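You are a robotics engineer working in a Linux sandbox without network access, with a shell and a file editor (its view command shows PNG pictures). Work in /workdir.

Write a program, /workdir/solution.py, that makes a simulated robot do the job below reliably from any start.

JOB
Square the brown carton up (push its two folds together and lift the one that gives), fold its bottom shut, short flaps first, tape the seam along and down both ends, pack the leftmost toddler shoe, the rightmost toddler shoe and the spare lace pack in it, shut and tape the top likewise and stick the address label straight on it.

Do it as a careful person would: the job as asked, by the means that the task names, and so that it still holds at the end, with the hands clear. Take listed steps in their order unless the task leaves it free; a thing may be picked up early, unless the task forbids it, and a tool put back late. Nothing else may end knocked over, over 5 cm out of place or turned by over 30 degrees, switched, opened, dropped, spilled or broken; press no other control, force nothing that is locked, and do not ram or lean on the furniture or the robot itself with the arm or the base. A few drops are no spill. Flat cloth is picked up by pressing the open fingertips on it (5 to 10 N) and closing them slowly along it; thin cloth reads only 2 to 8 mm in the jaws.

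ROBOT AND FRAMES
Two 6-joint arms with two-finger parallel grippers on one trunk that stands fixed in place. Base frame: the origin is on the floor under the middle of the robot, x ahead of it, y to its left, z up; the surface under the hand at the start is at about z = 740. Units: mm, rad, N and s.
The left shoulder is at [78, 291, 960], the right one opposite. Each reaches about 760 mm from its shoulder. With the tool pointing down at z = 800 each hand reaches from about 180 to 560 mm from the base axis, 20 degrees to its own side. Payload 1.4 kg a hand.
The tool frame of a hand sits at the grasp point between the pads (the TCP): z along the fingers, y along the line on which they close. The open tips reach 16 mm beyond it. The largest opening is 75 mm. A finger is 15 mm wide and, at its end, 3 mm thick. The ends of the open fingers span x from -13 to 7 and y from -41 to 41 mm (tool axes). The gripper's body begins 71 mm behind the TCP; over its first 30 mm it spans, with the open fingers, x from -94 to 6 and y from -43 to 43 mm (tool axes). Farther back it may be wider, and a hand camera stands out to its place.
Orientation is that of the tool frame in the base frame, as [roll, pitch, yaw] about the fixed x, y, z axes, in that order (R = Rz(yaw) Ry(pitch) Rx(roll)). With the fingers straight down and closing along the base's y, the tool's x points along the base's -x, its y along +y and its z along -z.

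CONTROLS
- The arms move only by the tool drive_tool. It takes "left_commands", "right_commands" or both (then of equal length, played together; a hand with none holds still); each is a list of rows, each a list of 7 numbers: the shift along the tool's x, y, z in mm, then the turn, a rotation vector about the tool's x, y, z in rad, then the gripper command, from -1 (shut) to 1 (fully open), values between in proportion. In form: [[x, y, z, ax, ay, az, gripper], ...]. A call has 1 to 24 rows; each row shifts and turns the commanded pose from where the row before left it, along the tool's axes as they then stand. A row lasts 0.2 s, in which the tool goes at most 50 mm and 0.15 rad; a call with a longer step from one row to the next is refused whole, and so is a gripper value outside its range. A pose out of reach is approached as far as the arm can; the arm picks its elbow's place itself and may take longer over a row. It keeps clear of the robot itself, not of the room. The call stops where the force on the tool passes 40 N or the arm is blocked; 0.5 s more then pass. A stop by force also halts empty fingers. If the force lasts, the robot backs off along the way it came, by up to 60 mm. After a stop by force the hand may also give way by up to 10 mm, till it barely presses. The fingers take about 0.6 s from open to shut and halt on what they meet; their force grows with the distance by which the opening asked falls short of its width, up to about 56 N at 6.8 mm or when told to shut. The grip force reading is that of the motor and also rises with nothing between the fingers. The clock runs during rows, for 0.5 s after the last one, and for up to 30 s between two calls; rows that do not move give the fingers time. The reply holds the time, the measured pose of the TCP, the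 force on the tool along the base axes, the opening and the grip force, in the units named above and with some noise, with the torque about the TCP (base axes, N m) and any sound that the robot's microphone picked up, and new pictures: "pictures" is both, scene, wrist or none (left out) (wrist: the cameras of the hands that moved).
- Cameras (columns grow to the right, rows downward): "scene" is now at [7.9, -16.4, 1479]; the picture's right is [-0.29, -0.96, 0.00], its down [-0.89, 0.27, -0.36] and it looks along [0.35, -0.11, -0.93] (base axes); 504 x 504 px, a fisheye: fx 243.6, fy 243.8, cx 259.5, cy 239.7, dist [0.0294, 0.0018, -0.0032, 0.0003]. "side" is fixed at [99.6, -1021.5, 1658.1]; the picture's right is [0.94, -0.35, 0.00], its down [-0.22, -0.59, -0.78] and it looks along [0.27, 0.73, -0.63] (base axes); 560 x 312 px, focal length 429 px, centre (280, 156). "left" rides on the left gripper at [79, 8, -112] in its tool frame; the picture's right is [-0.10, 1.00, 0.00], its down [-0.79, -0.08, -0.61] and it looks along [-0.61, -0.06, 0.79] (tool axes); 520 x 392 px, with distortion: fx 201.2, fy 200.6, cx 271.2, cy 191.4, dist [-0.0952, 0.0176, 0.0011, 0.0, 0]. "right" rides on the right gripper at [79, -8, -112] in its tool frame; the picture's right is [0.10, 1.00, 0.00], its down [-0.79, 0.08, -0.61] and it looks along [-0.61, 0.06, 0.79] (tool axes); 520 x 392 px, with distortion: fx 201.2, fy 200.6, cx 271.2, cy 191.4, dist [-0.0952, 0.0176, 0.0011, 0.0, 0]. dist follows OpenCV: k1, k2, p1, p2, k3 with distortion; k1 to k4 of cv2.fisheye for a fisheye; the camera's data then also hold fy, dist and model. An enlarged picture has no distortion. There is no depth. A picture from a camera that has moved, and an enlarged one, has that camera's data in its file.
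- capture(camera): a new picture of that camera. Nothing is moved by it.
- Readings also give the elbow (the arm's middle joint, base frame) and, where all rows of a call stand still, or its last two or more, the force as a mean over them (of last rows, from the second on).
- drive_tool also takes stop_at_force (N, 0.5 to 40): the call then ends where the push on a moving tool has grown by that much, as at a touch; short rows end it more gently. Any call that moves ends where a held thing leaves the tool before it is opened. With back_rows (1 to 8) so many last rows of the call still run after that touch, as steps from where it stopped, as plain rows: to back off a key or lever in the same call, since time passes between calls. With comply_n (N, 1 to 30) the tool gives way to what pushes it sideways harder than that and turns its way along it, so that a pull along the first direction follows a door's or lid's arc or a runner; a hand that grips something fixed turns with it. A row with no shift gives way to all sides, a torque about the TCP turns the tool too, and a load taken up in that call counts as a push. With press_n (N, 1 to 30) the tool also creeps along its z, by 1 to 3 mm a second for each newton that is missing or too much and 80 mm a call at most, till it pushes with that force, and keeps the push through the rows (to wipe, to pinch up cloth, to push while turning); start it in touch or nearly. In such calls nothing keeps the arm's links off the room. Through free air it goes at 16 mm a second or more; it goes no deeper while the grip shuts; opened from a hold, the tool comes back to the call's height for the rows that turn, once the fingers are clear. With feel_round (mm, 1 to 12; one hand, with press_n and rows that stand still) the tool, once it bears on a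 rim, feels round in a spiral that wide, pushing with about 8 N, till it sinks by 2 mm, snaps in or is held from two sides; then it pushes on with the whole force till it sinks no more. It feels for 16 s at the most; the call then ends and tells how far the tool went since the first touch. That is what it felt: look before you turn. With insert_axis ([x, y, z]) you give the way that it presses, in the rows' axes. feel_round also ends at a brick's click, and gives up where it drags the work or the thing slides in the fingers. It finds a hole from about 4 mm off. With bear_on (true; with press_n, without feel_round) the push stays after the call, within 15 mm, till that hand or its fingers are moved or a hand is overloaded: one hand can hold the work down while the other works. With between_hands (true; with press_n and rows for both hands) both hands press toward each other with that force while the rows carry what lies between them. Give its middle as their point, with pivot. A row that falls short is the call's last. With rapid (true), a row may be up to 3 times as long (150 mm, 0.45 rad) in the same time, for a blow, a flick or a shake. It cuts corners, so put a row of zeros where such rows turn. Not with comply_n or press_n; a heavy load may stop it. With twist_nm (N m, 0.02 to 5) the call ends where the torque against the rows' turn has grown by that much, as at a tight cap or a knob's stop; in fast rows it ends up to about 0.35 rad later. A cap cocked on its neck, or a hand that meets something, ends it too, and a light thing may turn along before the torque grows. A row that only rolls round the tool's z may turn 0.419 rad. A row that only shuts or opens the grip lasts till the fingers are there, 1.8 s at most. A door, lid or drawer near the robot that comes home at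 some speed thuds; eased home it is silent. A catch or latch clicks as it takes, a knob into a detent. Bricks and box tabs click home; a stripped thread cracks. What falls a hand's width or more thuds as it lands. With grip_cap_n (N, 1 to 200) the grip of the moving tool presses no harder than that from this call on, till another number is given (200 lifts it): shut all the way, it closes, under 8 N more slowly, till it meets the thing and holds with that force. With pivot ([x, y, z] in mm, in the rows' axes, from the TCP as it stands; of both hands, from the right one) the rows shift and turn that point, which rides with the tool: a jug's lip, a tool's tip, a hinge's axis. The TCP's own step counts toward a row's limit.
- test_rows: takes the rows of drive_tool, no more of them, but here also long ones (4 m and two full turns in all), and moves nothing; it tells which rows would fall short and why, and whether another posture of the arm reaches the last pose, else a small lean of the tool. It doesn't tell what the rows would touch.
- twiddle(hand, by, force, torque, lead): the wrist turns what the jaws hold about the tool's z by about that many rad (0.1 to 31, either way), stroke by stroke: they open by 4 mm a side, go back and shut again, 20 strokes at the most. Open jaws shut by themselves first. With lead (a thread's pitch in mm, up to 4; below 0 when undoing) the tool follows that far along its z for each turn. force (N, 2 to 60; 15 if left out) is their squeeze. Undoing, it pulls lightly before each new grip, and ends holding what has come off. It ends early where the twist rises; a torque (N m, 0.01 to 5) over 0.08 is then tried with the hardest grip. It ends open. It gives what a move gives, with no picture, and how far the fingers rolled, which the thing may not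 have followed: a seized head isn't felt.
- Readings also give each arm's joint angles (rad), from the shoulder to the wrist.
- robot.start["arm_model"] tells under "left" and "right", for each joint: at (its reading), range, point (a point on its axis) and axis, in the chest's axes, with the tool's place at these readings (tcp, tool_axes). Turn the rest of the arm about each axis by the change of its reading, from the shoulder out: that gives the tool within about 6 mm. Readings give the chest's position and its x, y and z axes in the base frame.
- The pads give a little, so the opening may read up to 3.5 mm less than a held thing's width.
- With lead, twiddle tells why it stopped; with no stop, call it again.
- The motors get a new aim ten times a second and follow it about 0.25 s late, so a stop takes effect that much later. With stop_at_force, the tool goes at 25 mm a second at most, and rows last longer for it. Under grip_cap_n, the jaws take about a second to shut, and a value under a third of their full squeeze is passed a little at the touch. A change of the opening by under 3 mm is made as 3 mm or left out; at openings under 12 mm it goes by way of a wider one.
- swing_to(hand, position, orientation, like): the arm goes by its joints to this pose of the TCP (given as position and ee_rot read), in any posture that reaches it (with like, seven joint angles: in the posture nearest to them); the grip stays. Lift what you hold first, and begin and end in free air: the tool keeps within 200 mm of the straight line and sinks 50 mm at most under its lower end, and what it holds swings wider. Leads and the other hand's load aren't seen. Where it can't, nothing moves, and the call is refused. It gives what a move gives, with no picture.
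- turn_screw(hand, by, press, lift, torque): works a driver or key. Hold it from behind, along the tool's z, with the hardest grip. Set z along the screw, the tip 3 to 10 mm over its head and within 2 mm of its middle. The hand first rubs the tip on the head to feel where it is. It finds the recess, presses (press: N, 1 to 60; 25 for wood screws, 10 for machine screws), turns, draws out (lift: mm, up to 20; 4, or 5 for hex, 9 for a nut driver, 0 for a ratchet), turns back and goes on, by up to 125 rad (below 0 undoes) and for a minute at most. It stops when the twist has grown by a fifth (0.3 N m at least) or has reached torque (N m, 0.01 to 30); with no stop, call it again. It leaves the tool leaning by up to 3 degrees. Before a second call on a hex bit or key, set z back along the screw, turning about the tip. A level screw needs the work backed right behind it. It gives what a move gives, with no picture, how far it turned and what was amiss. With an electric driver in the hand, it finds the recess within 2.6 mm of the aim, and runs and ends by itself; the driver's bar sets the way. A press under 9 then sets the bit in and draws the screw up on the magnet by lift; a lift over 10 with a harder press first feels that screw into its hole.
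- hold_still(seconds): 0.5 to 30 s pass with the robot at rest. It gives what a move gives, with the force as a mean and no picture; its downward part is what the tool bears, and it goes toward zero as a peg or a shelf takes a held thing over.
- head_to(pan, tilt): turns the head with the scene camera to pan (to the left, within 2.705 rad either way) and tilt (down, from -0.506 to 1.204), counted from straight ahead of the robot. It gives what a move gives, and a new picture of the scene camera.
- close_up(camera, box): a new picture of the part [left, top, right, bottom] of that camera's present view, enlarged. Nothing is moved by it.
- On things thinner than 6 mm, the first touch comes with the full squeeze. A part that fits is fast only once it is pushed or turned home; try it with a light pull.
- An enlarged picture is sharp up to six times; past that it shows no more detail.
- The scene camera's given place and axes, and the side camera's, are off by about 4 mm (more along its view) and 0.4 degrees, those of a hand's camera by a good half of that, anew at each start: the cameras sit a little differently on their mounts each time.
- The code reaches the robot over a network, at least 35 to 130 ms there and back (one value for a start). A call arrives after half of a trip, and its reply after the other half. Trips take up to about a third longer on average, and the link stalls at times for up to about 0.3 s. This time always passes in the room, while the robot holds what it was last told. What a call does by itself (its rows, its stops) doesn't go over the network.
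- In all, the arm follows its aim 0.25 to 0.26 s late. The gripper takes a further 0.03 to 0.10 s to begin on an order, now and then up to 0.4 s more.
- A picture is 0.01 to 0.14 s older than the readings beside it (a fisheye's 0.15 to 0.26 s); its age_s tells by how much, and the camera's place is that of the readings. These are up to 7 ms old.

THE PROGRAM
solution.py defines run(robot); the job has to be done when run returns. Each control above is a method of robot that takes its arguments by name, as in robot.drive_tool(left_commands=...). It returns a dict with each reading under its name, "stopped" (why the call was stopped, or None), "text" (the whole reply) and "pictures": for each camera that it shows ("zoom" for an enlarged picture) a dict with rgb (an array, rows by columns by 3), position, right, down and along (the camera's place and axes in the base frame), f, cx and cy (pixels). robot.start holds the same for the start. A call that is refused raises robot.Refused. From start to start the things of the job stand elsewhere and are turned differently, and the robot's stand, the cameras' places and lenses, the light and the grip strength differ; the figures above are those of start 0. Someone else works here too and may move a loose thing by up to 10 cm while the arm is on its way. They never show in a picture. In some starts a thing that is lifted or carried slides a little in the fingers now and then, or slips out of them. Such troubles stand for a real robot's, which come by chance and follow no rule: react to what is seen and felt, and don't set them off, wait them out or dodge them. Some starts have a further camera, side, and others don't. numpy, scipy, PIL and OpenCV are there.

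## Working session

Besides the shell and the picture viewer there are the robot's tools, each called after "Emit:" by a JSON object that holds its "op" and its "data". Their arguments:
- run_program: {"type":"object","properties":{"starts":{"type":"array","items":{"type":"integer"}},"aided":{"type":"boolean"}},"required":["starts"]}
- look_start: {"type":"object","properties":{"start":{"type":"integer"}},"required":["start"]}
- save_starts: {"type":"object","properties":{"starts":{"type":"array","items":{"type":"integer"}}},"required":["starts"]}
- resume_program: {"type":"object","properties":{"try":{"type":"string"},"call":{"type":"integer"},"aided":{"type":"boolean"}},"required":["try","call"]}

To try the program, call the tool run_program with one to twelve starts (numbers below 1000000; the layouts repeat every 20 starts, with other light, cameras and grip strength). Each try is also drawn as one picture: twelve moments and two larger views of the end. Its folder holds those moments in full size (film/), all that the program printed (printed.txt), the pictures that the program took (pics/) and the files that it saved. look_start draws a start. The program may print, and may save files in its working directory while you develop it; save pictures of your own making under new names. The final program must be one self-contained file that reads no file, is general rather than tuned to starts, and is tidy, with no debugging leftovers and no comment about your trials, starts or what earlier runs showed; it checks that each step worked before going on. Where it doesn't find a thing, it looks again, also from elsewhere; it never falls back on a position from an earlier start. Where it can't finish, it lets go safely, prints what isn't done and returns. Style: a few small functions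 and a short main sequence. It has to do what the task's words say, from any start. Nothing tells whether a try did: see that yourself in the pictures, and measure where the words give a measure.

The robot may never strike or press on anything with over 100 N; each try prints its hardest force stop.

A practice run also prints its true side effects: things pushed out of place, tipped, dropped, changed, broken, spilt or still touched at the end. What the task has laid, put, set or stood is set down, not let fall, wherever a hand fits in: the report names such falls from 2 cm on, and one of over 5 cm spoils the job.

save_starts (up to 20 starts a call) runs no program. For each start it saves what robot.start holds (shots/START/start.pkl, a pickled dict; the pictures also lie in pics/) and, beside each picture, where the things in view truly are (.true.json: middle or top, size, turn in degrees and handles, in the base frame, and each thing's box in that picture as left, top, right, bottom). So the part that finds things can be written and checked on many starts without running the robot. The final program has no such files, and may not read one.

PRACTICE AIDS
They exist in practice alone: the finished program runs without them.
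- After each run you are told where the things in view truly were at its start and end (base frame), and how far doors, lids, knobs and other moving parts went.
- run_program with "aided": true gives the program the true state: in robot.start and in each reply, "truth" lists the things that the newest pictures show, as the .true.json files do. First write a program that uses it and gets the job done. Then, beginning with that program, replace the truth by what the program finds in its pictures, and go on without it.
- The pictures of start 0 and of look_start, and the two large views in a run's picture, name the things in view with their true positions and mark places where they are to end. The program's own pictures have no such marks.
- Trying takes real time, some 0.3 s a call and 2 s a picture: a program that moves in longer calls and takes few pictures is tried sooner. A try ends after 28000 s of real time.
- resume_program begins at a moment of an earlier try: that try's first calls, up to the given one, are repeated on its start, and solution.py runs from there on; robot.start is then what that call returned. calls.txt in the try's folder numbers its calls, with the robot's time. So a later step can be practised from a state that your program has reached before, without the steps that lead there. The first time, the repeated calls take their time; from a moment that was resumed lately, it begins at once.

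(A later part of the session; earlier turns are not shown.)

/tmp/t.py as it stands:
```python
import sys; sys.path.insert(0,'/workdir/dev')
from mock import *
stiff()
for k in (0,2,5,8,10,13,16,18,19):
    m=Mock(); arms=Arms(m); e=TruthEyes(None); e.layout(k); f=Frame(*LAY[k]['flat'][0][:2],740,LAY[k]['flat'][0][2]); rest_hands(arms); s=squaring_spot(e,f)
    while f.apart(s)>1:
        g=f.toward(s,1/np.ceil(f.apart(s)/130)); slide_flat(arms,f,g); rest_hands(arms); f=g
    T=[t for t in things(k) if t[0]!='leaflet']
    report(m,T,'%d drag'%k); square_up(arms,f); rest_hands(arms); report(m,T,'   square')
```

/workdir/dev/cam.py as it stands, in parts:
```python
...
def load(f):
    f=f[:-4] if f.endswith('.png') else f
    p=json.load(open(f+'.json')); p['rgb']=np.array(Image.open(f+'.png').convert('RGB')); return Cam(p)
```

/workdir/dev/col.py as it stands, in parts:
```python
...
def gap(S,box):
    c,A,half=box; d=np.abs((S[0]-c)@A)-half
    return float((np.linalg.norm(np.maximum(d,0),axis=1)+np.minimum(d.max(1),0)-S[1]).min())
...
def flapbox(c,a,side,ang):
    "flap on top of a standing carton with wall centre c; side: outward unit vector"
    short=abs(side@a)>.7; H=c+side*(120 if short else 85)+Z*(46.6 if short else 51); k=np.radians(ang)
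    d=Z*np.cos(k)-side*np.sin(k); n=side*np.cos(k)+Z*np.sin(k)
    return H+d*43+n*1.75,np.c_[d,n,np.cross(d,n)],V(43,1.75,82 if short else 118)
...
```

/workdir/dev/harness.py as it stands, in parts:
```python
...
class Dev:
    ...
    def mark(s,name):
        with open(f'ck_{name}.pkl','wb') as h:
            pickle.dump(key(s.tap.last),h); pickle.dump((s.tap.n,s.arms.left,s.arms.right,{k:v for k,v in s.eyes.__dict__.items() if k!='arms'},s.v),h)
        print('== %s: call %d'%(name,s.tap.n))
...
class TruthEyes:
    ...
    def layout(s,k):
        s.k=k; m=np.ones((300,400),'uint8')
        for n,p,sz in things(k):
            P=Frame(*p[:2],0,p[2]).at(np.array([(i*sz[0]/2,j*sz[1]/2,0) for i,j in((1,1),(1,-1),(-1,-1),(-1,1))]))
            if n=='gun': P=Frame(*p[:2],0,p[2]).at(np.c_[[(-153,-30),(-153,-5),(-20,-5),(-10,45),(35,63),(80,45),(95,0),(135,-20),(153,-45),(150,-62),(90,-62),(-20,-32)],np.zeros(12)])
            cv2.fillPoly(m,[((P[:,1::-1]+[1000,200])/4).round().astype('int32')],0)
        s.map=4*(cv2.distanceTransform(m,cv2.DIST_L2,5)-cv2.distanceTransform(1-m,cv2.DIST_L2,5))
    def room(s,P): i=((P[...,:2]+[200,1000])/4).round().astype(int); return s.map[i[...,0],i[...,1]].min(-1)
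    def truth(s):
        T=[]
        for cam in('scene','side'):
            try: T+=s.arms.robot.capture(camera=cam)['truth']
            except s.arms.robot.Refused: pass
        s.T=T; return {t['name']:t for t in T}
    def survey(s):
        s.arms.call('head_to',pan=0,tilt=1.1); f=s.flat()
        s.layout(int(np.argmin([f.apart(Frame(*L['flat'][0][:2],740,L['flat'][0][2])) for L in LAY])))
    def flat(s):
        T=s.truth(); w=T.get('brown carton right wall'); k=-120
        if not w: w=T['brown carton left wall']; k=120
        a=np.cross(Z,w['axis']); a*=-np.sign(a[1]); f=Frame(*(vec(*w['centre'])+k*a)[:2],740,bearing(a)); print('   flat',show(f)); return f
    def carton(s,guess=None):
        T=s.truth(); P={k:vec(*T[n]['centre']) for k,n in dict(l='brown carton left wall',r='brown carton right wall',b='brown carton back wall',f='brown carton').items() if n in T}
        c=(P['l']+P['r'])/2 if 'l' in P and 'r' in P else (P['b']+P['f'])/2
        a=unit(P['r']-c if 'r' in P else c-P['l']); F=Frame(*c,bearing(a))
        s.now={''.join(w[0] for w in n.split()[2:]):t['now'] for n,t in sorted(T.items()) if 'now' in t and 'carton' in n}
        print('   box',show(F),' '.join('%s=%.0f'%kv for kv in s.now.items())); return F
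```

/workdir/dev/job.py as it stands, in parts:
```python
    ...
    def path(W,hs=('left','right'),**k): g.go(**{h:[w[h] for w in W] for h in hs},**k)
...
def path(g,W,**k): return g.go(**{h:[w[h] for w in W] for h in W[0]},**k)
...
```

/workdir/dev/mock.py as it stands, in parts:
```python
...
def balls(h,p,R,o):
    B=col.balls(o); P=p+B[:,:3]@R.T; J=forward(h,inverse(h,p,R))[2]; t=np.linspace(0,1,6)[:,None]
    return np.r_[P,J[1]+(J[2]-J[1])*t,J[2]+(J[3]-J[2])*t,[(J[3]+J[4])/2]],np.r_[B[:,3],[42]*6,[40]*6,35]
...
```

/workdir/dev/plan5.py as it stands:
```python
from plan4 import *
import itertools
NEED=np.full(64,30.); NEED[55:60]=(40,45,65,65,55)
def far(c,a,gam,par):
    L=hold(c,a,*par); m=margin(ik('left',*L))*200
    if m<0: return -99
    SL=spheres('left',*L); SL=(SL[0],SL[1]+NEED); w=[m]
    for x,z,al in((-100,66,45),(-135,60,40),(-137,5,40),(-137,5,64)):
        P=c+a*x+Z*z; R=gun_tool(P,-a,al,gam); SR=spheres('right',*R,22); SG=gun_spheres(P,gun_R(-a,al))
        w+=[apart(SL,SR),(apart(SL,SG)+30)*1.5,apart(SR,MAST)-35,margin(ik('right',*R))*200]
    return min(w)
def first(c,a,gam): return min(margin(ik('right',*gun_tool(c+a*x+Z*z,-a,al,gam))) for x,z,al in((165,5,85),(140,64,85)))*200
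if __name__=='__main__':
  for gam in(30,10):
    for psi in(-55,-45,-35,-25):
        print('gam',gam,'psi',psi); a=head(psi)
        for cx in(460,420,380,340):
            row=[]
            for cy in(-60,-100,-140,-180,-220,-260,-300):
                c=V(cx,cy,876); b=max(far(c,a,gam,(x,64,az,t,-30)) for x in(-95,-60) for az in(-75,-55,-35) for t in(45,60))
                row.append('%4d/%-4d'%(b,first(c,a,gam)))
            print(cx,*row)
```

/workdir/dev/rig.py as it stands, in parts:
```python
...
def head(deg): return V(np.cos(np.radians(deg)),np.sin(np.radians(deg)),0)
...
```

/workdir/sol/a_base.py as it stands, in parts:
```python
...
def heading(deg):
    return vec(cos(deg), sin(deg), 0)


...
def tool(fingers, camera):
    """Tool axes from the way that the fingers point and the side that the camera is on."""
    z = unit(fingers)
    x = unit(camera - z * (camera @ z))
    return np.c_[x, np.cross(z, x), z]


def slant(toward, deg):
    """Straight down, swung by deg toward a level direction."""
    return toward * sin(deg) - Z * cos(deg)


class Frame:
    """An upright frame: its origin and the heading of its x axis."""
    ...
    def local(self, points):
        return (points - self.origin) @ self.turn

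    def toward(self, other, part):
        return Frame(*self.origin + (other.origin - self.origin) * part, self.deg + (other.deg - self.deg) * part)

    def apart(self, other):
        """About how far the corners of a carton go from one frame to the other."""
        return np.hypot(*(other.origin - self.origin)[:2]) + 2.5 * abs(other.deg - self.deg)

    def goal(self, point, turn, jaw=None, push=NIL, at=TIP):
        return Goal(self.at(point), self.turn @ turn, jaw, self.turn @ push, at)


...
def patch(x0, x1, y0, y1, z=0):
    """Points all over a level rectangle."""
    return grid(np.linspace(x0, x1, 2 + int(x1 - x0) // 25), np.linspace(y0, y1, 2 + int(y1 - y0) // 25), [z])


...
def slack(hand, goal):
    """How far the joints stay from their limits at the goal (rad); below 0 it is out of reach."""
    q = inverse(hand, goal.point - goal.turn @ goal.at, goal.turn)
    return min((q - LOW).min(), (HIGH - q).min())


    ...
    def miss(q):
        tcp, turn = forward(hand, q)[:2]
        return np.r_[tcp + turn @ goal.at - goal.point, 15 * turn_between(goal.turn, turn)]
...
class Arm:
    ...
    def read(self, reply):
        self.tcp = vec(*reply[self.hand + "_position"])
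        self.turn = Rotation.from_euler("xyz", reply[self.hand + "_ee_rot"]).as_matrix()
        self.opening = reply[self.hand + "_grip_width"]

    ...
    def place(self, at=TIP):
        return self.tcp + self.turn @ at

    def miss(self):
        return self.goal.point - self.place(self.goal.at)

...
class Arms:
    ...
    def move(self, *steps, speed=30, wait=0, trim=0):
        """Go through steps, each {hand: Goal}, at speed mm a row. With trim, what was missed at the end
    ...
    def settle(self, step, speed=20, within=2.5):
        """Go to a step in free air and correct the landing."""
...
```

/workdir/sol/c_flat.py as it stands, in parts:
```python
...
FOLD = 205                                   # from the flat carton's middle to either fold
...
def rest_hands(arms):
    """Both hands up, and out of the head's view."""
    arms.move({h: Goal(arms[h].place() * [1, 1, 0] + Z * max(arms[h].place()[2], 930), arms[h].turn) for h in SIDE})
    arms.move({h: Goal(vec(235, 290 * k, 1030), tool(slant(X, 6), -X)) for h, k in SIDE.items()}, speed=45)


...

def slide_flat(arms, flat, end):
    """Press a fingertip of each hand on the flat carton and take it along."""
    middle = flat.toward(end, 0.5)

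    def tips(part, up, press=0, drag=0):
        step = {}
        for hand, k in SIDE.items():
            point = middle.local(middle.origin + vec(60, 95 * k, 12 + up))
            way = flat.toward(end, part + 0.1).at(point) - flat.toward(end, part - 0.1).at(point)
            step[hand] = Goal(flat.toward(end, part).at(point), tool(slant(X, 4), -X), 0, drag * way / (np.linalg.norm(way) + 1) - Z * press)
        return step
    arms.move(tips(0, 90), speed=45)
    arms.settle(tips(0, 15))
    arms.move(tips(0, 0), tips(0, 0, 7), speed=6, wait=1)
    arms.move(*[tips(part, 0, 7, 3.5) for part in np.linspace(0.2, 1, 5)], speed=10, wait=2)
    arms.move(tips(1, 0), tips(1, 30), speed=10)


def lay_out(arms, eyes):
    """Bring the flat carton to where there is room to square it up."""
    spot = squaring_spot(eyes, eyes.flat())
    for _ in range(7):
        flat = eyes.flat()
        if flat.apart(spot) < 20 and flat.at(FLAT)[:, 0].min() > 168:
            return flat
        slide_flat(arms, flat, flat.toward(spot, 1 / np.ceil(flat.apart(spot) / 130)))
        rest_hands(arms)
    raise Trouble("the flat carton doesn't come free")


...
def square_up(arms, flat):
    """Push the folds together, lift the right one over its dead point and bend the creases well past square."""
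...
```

Emit:
{"op": "run_program", "data": {"starts": [8], "aided": true}}

```text
start 8: the program crashed; ended at 165 s after 84 calls; force stops 0; side effects: none; picture: runs/050_start8/film.png
truly, at the start (base frame, mm): toddler shoe middle [606.0, -82.0, 771.0], turned -146.0 degrees; brown carton inside top [330.0, -186.0, 828.0], turned -149.0 degrees; toddler shoe middle [529.0, -128.0, 771.0], turned -152.0 degrees; spare lace pack middle [454.0, -3.0, 754.0], turned -85.0 degrees; address label middle [647.0, -244.0, 815.0], turned -149.0 degrees; brown carton back wall middle [208.0, -313.0, 752.0], turned to 178.0 degrees (shut 90.0, open 0.0); brown carton left wall middle [383.0, -206.0, 749.0], turned to 2.0 degrees (shut 90.0, open 0.0); brown carton front top flap middle [402.0, -304.0, 742.0], turned to 0.0 degrees (shut 90.0, open 0.0); brown carton front bottom flap middle [304.0, -144.0, 742.0], turned to 0.0 degrees (shut 90.0, open 0.0); brown carton back top flap middle [257.0, -393.0, 752.0], turned to 0.0 degrees (shut 90.0, open 0.0); brown carton back bottom flap middle [160.0, -233.0, 752.0], turned to 0.0 degrees (shut 90.0, open 0.0); brown carton left top flap middle [430.0, -283.0, 749.0], turned to 0.0 degrees (shut 90.0, open 0.0); brown carton left bottom flap middle [337.0, -129.0, 749.0], turned to 0.0 degrees (shut 90.0, open 0.0); label feeder middle [660.0, -266.0, 777.0], turned -149.0 degrees; carton leaflet middle [504.0, -634.0, 873.0], turned -149.0 degrees; red tape gun middle [59.0, -609.0, 769.0], turned 31.0 degrees
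truly, at the end (base frame, mm): toddler shoe middle [606.0, -82.0, 771.0], turned -146.0 degrees; brown carton inside top [276.0, -219.0, 828.0], turned -103.0 degrees; toddler shoe middle [529.0, -128.0, 771.0], turned -152.0 degrees; spare lace pack middle [454.0, -3.0, 754.0], turned -85.0 degrees; address label middle [647.0, -244.0, 815.0], turned -149.0 degrees; brown carton back bottom flap middle [191.0, -375.0, 752.0], turned to 0.0 degrees (shut 90.0, open 0.0); brown carton front bottom flap middle [228.0, -209.0, 742.0], turned to 0.0 degrees (shut 90.0, open 0.0); brown carton back wall middle [283.0, -395.0, 752.0], turned to 178.0 degrees (shut 90.0, open 0.0); brown carton left bottom flap middle [239.0, -175.0, 749.0], turned to 0.0 degrees (shut 90.0, open 0.0); brown carton left wall middle [327.0, -195.0, 749.0], turned to 2.0 degrees (shut 90.0, open 0.0); brown carton back top flap middle [374.0, -415.0, 751.0], turned to 0.4 degrees (shut 90.0, open 0.0); brown carton front top flap middle [411.0, -249.0, 742.0], turned to 0.0 degrees (shut 90.0, open 0.0); brown carton left top flap middle [415.0, -214.0, 749.0], turned to 0.0 degrees (shut 90.0, open 0.0); red tape gun middle [59.0, -609.0, 769.0], turned 31.0 degrees
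truly, parts that move: brown carton back wall turns from 90 (shut) to 0 (open) degrees: 178 at the start, 178 to 178 on the way, 178 at the end; brown carton left wall turns from 90 (shut) to 0 (open) degrees: 2 at the start, 2 to 2 on the way, 2 at the end; brown carton front top flap turns from 90 (shut) to 0 (open) degrees: 0 at the start, 0 to 0 on the way, 0 at the end; brown carton front bottom flap turns from 90 (shut) to 0 (open) degrees: 0 at the start, 0 to 0 on the way, 0 at the end; brown carton back top flap turns from 90 (shut) to 0 (open) degrees: 0 at the start, 0 to 0.5 on the way, 0.4 at the end; brown carton back bottom flap turns from 90 (shut) to 0 (open) degrees: 0 at the start, 0 to 0 on the way, 0 at the end; brown carton left top flap turns from 90 (shut) to 0 (open) degrees: 0 at the start, 0 to 0 on the way, 0 at the end; brown carton left bottom flap turns from 90 (shut) to 0 (open) degrees: 0 at the start, 0 to 0 on the way, 0 at the end
   flat (281,-268,740,-149)
   flat (281,-268,740,-149)
(320,-322,740,-90)
   flat (281,-268,740,-149)
   flat (281,-268,740,-149)
   flat (286,-274,740,-143)
   flat (288,-276,740,-140)
   flat (290,-278,740,-138)
   flat (289,-297,740,-121)
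   flat (294,-309,740,-106)
   flat (299,-311,740,-104)
Traceback (most recent call last):
  File "solution.py", line 6, in run
    flat=lay_out(arms,eyes); d.mark('laid')
  File "/workdir/sol/c_flat.py", line 52, in lay_out
    raise Trouble("the flat carton doesn't come free")
S.Trouble: the flat carton doesn't come free
```

```bash
cd /workdir; cat > solution.py <<'E'
import sys; sys.path.insert(0,'/workdir/dev')
from harness import *
def run(robot):
    d=Dev(robot); arms,eyes=d.arms,d.eyes
    rest_hands(arms); eyes.survey(); flat=eyes.flat()
    def where():
        T=eyes.truth(); return vec(*T['brown carton inside']['top'])
    for h in SIDE:
      for name,R,jaw in(('shut',tool(slant(X,4),-X),0),('shut p25',tool(slant(X,25),-X),0),('open',tool(slant(X,4),-X),30),('open p25',tool(slant(X,25),-X),30),('roll20',tool(slant(Y,-20*SIDE[h]),-X),0)):
        out=[]
        for N in(4,10):
          for k in(-1,1):
            p=flat.at(vec(-60,0,10))-k*12*X
            g=lambda s,up,F,D:{h:Goal(p+k*s*X+up*Z,R,jaw,k*D*X-F*Z)}
            arms.move(g(0,25,0,0),g(0,0,0,0),g(0,0,N,0),speed=10,wait=1); a=arms[h].place(); w=where()
            arms.move(g(5,0,N,.5*N+.5),g(24,0,N,.5*N+.5),speed=8,wait=1); out+=['%d/%d'%((where()-w)[0]*k,(arms[h].place()-a)[0]*k)]
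            arms.move(g(24,0,0,0),g(24,25,0,0),speed=10)
        print(h,name,*out)
      rest_hands(arms)
E
```

```text
(no output)
```

Emit:
{"op": "run_program", "data": {"starts": [3], "aided": true}}

```text
start 3: the program ran to its end; ended at 358 s after 295 calls; force stops 0; side effects: none; picture: runs/051_start3/film.png
truly, at the start (base frame, mm): brown carton middle [405.0, -44.0, 742.0], turned -102.0 degrees; toddler shoe middle [570.0, 231.0, 771.0], turned -128.0 degrees; brown carton inside top [362.0, -34.0, 828.0], turned -102.0 degrees; toddler shoe middle [501.0, 129.0, 771.0], turned -113.0 degrees; spare lace pack middle [434.0, 261.0, 754.0], turned -31.0 degrees; address label middle [673.0, 30.0, 815.0], turned -102.0 degrees; brown carton front bottom flap middle [313.0, -24.0, 742.0], turned to 0.0 degrees (shut 90.0, open 0.0); brown carton left bottom flap middle [325.0, 10.0, 749.0], turned to 0.0 degrees (shut 90.0, open 0.0); brown carton back bottom flap middle [278.0, -190.0, 752.0], turned to 0.0 degrees (shut 90.0, open 0.0); brown carton right bottom flap middle [274.0, -225.0, 745.0], turned to -0.0 degrees (shut 90.0, open 0.0); brown carton left wall middle [413.0, -9.0, 749.0], turned to 2.0 degrees (shut 90.0, open 0.0); brown carton back wall middle [370.0, -210.0, 752.0], turned to 178.0 degrees (shut 90.0, open 0.0); brown carton right wall middle [362.0, -244.0, 745.0], turned to 2.0 degrees (shut 90.0, open 0.0); brown carton left top flap middle [500.0, -28.0, 749.0], turned to 0.0 degrees (shut 90.0, open 0.0); brown carton front top flap middle [497.0, -63.0, 742.0], turned to 0.0 degrees (shut 90.0, open 0.0); brown carton back top flap middle [461.0, -229.0, 752.0], turned to 0.0 degrees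 (shut 90.0, open 0.0)
truly, at the end (base frame, mm): brown carton middle [515.0, -81.0, 742.0], turned -125.0 degrees; toddler shoe middle [570.0, 231.0, 771.0], turned -128.0 degrees; brown carton inside top [479.0, -56.0, 829.0], turned -125.0 degrees; toddler shoe middle [501.0, 129.0, 771.0], turned -113.0 degrees; spare lace pack middle [434.0, 261.0, 754.0], turned -31.0 degrees; address label middle [673.0, 30.0, 815.0], turned -102.0 degrees; red tape gun middle [242.0, -484.0, 769.0], turned 49.0 degrees; brown carton right bottom flap middle [324.0, -197.0, 745.0], turned to -0.1 degrees (shut 90.0, open 0.0); brown carton back bottom flap middle [341.0, -166.0, 751.0], turned to 0.4 degrees (shut 90.0, open 0.0); brown carton back wall middle [417.0, -220.0, 752.0], turned to 178.0 degrees (shut 90.0, open 0.0); brown carton back top flap middle [494.0, -274.0, 752.0], turned to 0.0 degrees (shut 90.0, open 0.0)
truly, parts that move: brown carton front bottom flap turns from 90 (shut) to 0 (open) degrees: 0 at the start, 0 to 0 on the way, -0 at the end; brown carton left bottom flap turns from 90 (shut) to 0 (open) degrees: 0 at the start, 0 to 0.4 on the way, 0.3 at the end; brown carton back bottom flap turns from 90 (shut) to 0 (open) degrees: 0 at the start, 0 to 0.5 on the way, 0.4 at the end; brown carton right bottom flap turns from 90 (shut) to 0 (open) degrees: -0 at the start, -0.1 to -0 on the way, -0.1 at the end; brown carton left wall turns from 90 (shut) to 0 (open) degrees: 2 at the start, 2 to 2 on the way, 2 at the end; brown carton back wall turns from 90 (shut) to 0 (open) degrees: 178 at the start, 178 to 178 on the way, 178 at the end; brown carton right wall turns from 90 (shut) to 0 (open) degrees: 2 at the start, 2 to 2 on the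 way, 2 at the end; brown carton left top flap turns from 90 (shut) to 0 (open) degrees: 0 at the start, 0 to 0.1 on the way, 0.1 at the end
   flat (387,-126,740,-102)
   flat (387,-126,740,-102)
left shut 13/16 13/16 15/20 17/21
left shut p25 9/12 18/22 13/17 25/28
left open 9/13 12/16 13/18 20/24
left open p25 10/13 19/23 9/15 23/26
left roll20 12/16 26/29 26/30 39/43
right shut 26/30 28/29 26/29 36/38
right shut p25 14/15 30/31 15/19 31/33
right open 14/16 16/18 27/30 28/30
right open p25 10/12 15/16 9/15 9/13
right roll20 12/15 12/14 24/27 26/28
```

```bash
cd /workdir
python - <<'E'
s=open('sol/c_flat.py').read()
a=s.index('def slide_flat'); b=s.index('def lay_out')
s=s[:a]+'''def slide_flat(arms, flat, end):
    """Press a fingertip of each hand on the flat carton, far apart, and take it along."""
    places = patch(-FOLD + 25, FOLD - 25, -110, 110, 10)
    places = places[np.minimum(flat.at(places), end.at(places))[:, 0] > 280]
    across = flat.toward(end, 0.5).at(places)[:, 1]

    def tips(part, up, press=0, drag=0):
        step = {}
        for hand, k in SIDE.items():
            point = places[np.argmax(k * across)] + up * Z
            way = flat.toward(end, part + 0.1).at(point) - flat.toward(end, part - 0.1).at(point)
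            push = drag * way / (np.linalg.norm(way) + 1) - Z * press
            step[hand] = Goal(flat.toward(end, part).at(point), tool(slant(X, 4), -X), 0, push)
        return step
    arms.move(tips(0, 90), speed=45)
    arms.settle(tips(0, 15))
    arms.move(tips(0, 0), tips(0, 0, 5), speed=6, wait=1)
    arms.move(*[tips(part, 0, 5, 3.5) for part in np.linspace(0.2, 1, 5)], speed=10, wait=2)
    print(arms.left.miss(), arms.right.miss())
    arms.move(tips(1, 0), tips(1, 30), speed=10)


'''+s[b:]
open('sol/c_flat.py','w').write(s)
E
python /tmp/t.py | grep drag
cat > solution.py <<'E'
import sys; sys.path.insert(0,'/workdir/dev')
from harness import *
def run(robot):
    d=Dev(robot); arms,eyes=d.arms,d.eyes
    try:
        rest_hands(arms); eyes.survey()
        flat=lay_out(arms,eyes); d.mark('laid')
        square_up(arms,flat); rest_hands(arms); eyes.carton(); d.mark('square')
    except Trouble as e: print('TROUBLE',e)
E
```

```text
0 drag ql 7@9 plate 10@5 qr 7@2 | calls 16 rows 111
2 drag ql 7@15 plate 21@6 shoe 24@5 qr 7@16 | calls 16 rows 126
5 drag ql 7@10 plate 22@5 qr 7@16 | calls 16 rows 130
8 drag ql 6@10 plate 12@13 qr 7@16 | calls 16 rows 129
10 drag ql 7@9 plate 12@6 gun -29@5 qr 7@2 | calls 9 rows 51
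13 drag ql 7@2 plate 16@6 feeder -6@6 qr 7@2 | calls 16 rows 107
16 drag ql 7@2 plate 12@6 shoe 22@5 qr 7@2 | calls 9 rows 63
18 drag ql 7@9 gun 13@6 qr 7@2 | calls 9 rows 61
19 drag ql 7@2 plate 18@6 shoe 21@5 pack 19@6 gun -18@5 qr 7@8 | calls 9 rows 65
```

Emit:
{"op": "run_program", "data": {"starts": [8], "aided": true}}

```text
start 8: the program ran to its end; ended at 102 s after 47 calls; force stops 0; side effects: none; picture: runs/052_start8/film.png
truly, at the start (base frame, mm): toddler shoe middle [606.0, -82.0, 771.0], turned -146.0 degrees; brown carton inside top [330.0, -186.0, 828.0], turned -149.0 degrees; toddler shoe middle [529.0, -128.0, 771.0], turned -152.0 degrees; spare lace pack middle [454.0, -3.0, 754.0], turned -85.0 degrees; address label middle [647.0, -244.0, 815.0], turned -149.0 degrees; brown carton back wall middle [208.0, -313.0, 752.0], turned to 178.0 degrees (shut 90.0, open 0.0); brown carton left wall middle [383.0, -206.0, 749.0], turned to 2.0 degrees (shut 90.0, open 0.0); brown carton front top flap middle [402.0, -304.0, 742.0], turned to 0.0 degrees (shut 90.0, open 0.0); brown carton front bottom flap middle [304.0, -144.0, 742.0], turned to 0.0 degrees (shut 90.0, open 0.0); brown carton back top flap middle [257.0, -393.0, 752.0], turned to 0.0 degrees (shut 90.0, open 0.0); brown carton back bottom flap middle [160.0, -233.0, 752.0], turned to 0.0 degrees (shut 90.0, open 0.0); brown carton left top flap middle [430.0, -283.0, 749.0], turned to 0.0 degrees (shut 90.0, open 0.0); brown carton left bottom flap middle [337.0, -129.0, 749.0], turned to 0.0 degrees (shut 90.0, open 0.0); label feeder middle [660.0, -266.0, 777.0], turned -149.0 degrees; carton leaflet middle [504.0, -634.0, 873.0], turned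 -149.0 degrees; red tape gun middle [59.0, -609.0, 769.0], turned 31.0 degrees
truly, at the end (base frame, mm): toddler shoe middle [606.0, -82.0, 771.0], turned -146.0 degrees; toddler shoe middle [529.0, -128.0, 771.0], turned -152.0 degrees; spare lace pack middle [454.0, -3.0, 754.0], turned -85.0 degrees; address label middle [647.0, -244.0, 815.0], turned -149.0 degrees; brown carton back bottom flap middle [213.0, -333.0, 911.0], turned to 0.1 degrees (shut 90.0, open 0.0); brown carton back wall middle [307.0, -333.0, 912.0], turned to 102.4 degrees (shut 90.0, open 0.0); brown carton back top flap middle [401.0, -334.0, 911.0], turned to 0.8 degrees (shut 90.0, open 0.0); brown carton left bottom flap middle [218.0, -193.0, 827.0], turned to 0.2 degrees (shut 90.0, open 0.0); brown carton left wall middle [308.0, -193.0, 827.0], turned to 77.6 degrees (shut 90.0, open 0.0); brown carton right bottom flap middle [216.0, -436.0, 826.0], turned to -0.0 degrees (shut 90.0, open 0.0); brown carton right wall middle [306.0, -437.0, 826.0], turned to 77.6 degrees (shut 90.0, open 0.0); brown carton left top flap middle [398.0, -195.0, 827.0], turned to 0.5 degrees (shut 90.0, open 0.0); brown carton front bottom flap middle [213.0, -296.0, 743.0], turned to 1.0 degrees (shut 90.0, open 0.0); brown carton right top flap middle [396.0, -438.0, 826.0], turned to -0.1 degrees (shut 90.0, open 0.0); brown carton front top flap middle [401.0, -298.0, 742.0], turned to 0.5 degrees (shut 90.0, open 0.0); red tape gun middle [59.0, -609.0, 769.0], turned 31.0 degrees
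truly, parts that move: brown carton back wall turns from 90 (shut) to 0 (open) degrees: 178 at the start, 45 to 178 on the way, 102.4 at the end; brown carton left wall turns from 90 (shut) to 0 (open) degrees: 2 at the start, 2 to 135 on the way, 77.6 at the end; brown carton front top flap turns from 90 (shut) to 0 (open) degrees: 0 at the start, 0 to 0.5 on the way, 0.5 at the end; brown carton front bottom flap turns from 90 (shut) to 0 (open) degrees: 0 at the start, 0 to 1.2 on the way, 1 at the end; brown carton back top flap turns from 90 (shut) to 0 (open) degrees: 0 at the start, 0 to 0.8 on the way, 0.8 at the end; brown carton back bottom flap turns from 90 (shut) to 0 (open) degrees: 0 at the start, 0 to 0.1 on the way, 0.1 at the end; brown carton left top flap turns from 90 (shut) to 0 (open) degrees: 0 at the start, 0 to 0.5 on the way, 0.5 at the end; brown carton left bottom flap turns from 90 (shut) to 0 (open) degrees: 0 at the start, 0 to 0.4 on the way, 0.2 at the end
   flat (281,-268,740,-149)
   flat (281,-268,740,-149)
   flat (281,-268,740,-149)
[10.4  6.7 -5.2] [-1.2 -0.8 -5.2]
   flat (299,-295,740,-118)
[22.7  6.2 -6.4] [-0.7 -6.9 -5.8]
   flat (311,-321,740,-89)
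== laid: call 29
   box (307,-315,826,-90) bbf=0 btf=1 bw=102 fbf=1 ftf=0 lbf=0 ltf=0 lw=78 rbf=-0 rtf=-0 rw=78
== square: call 47
```

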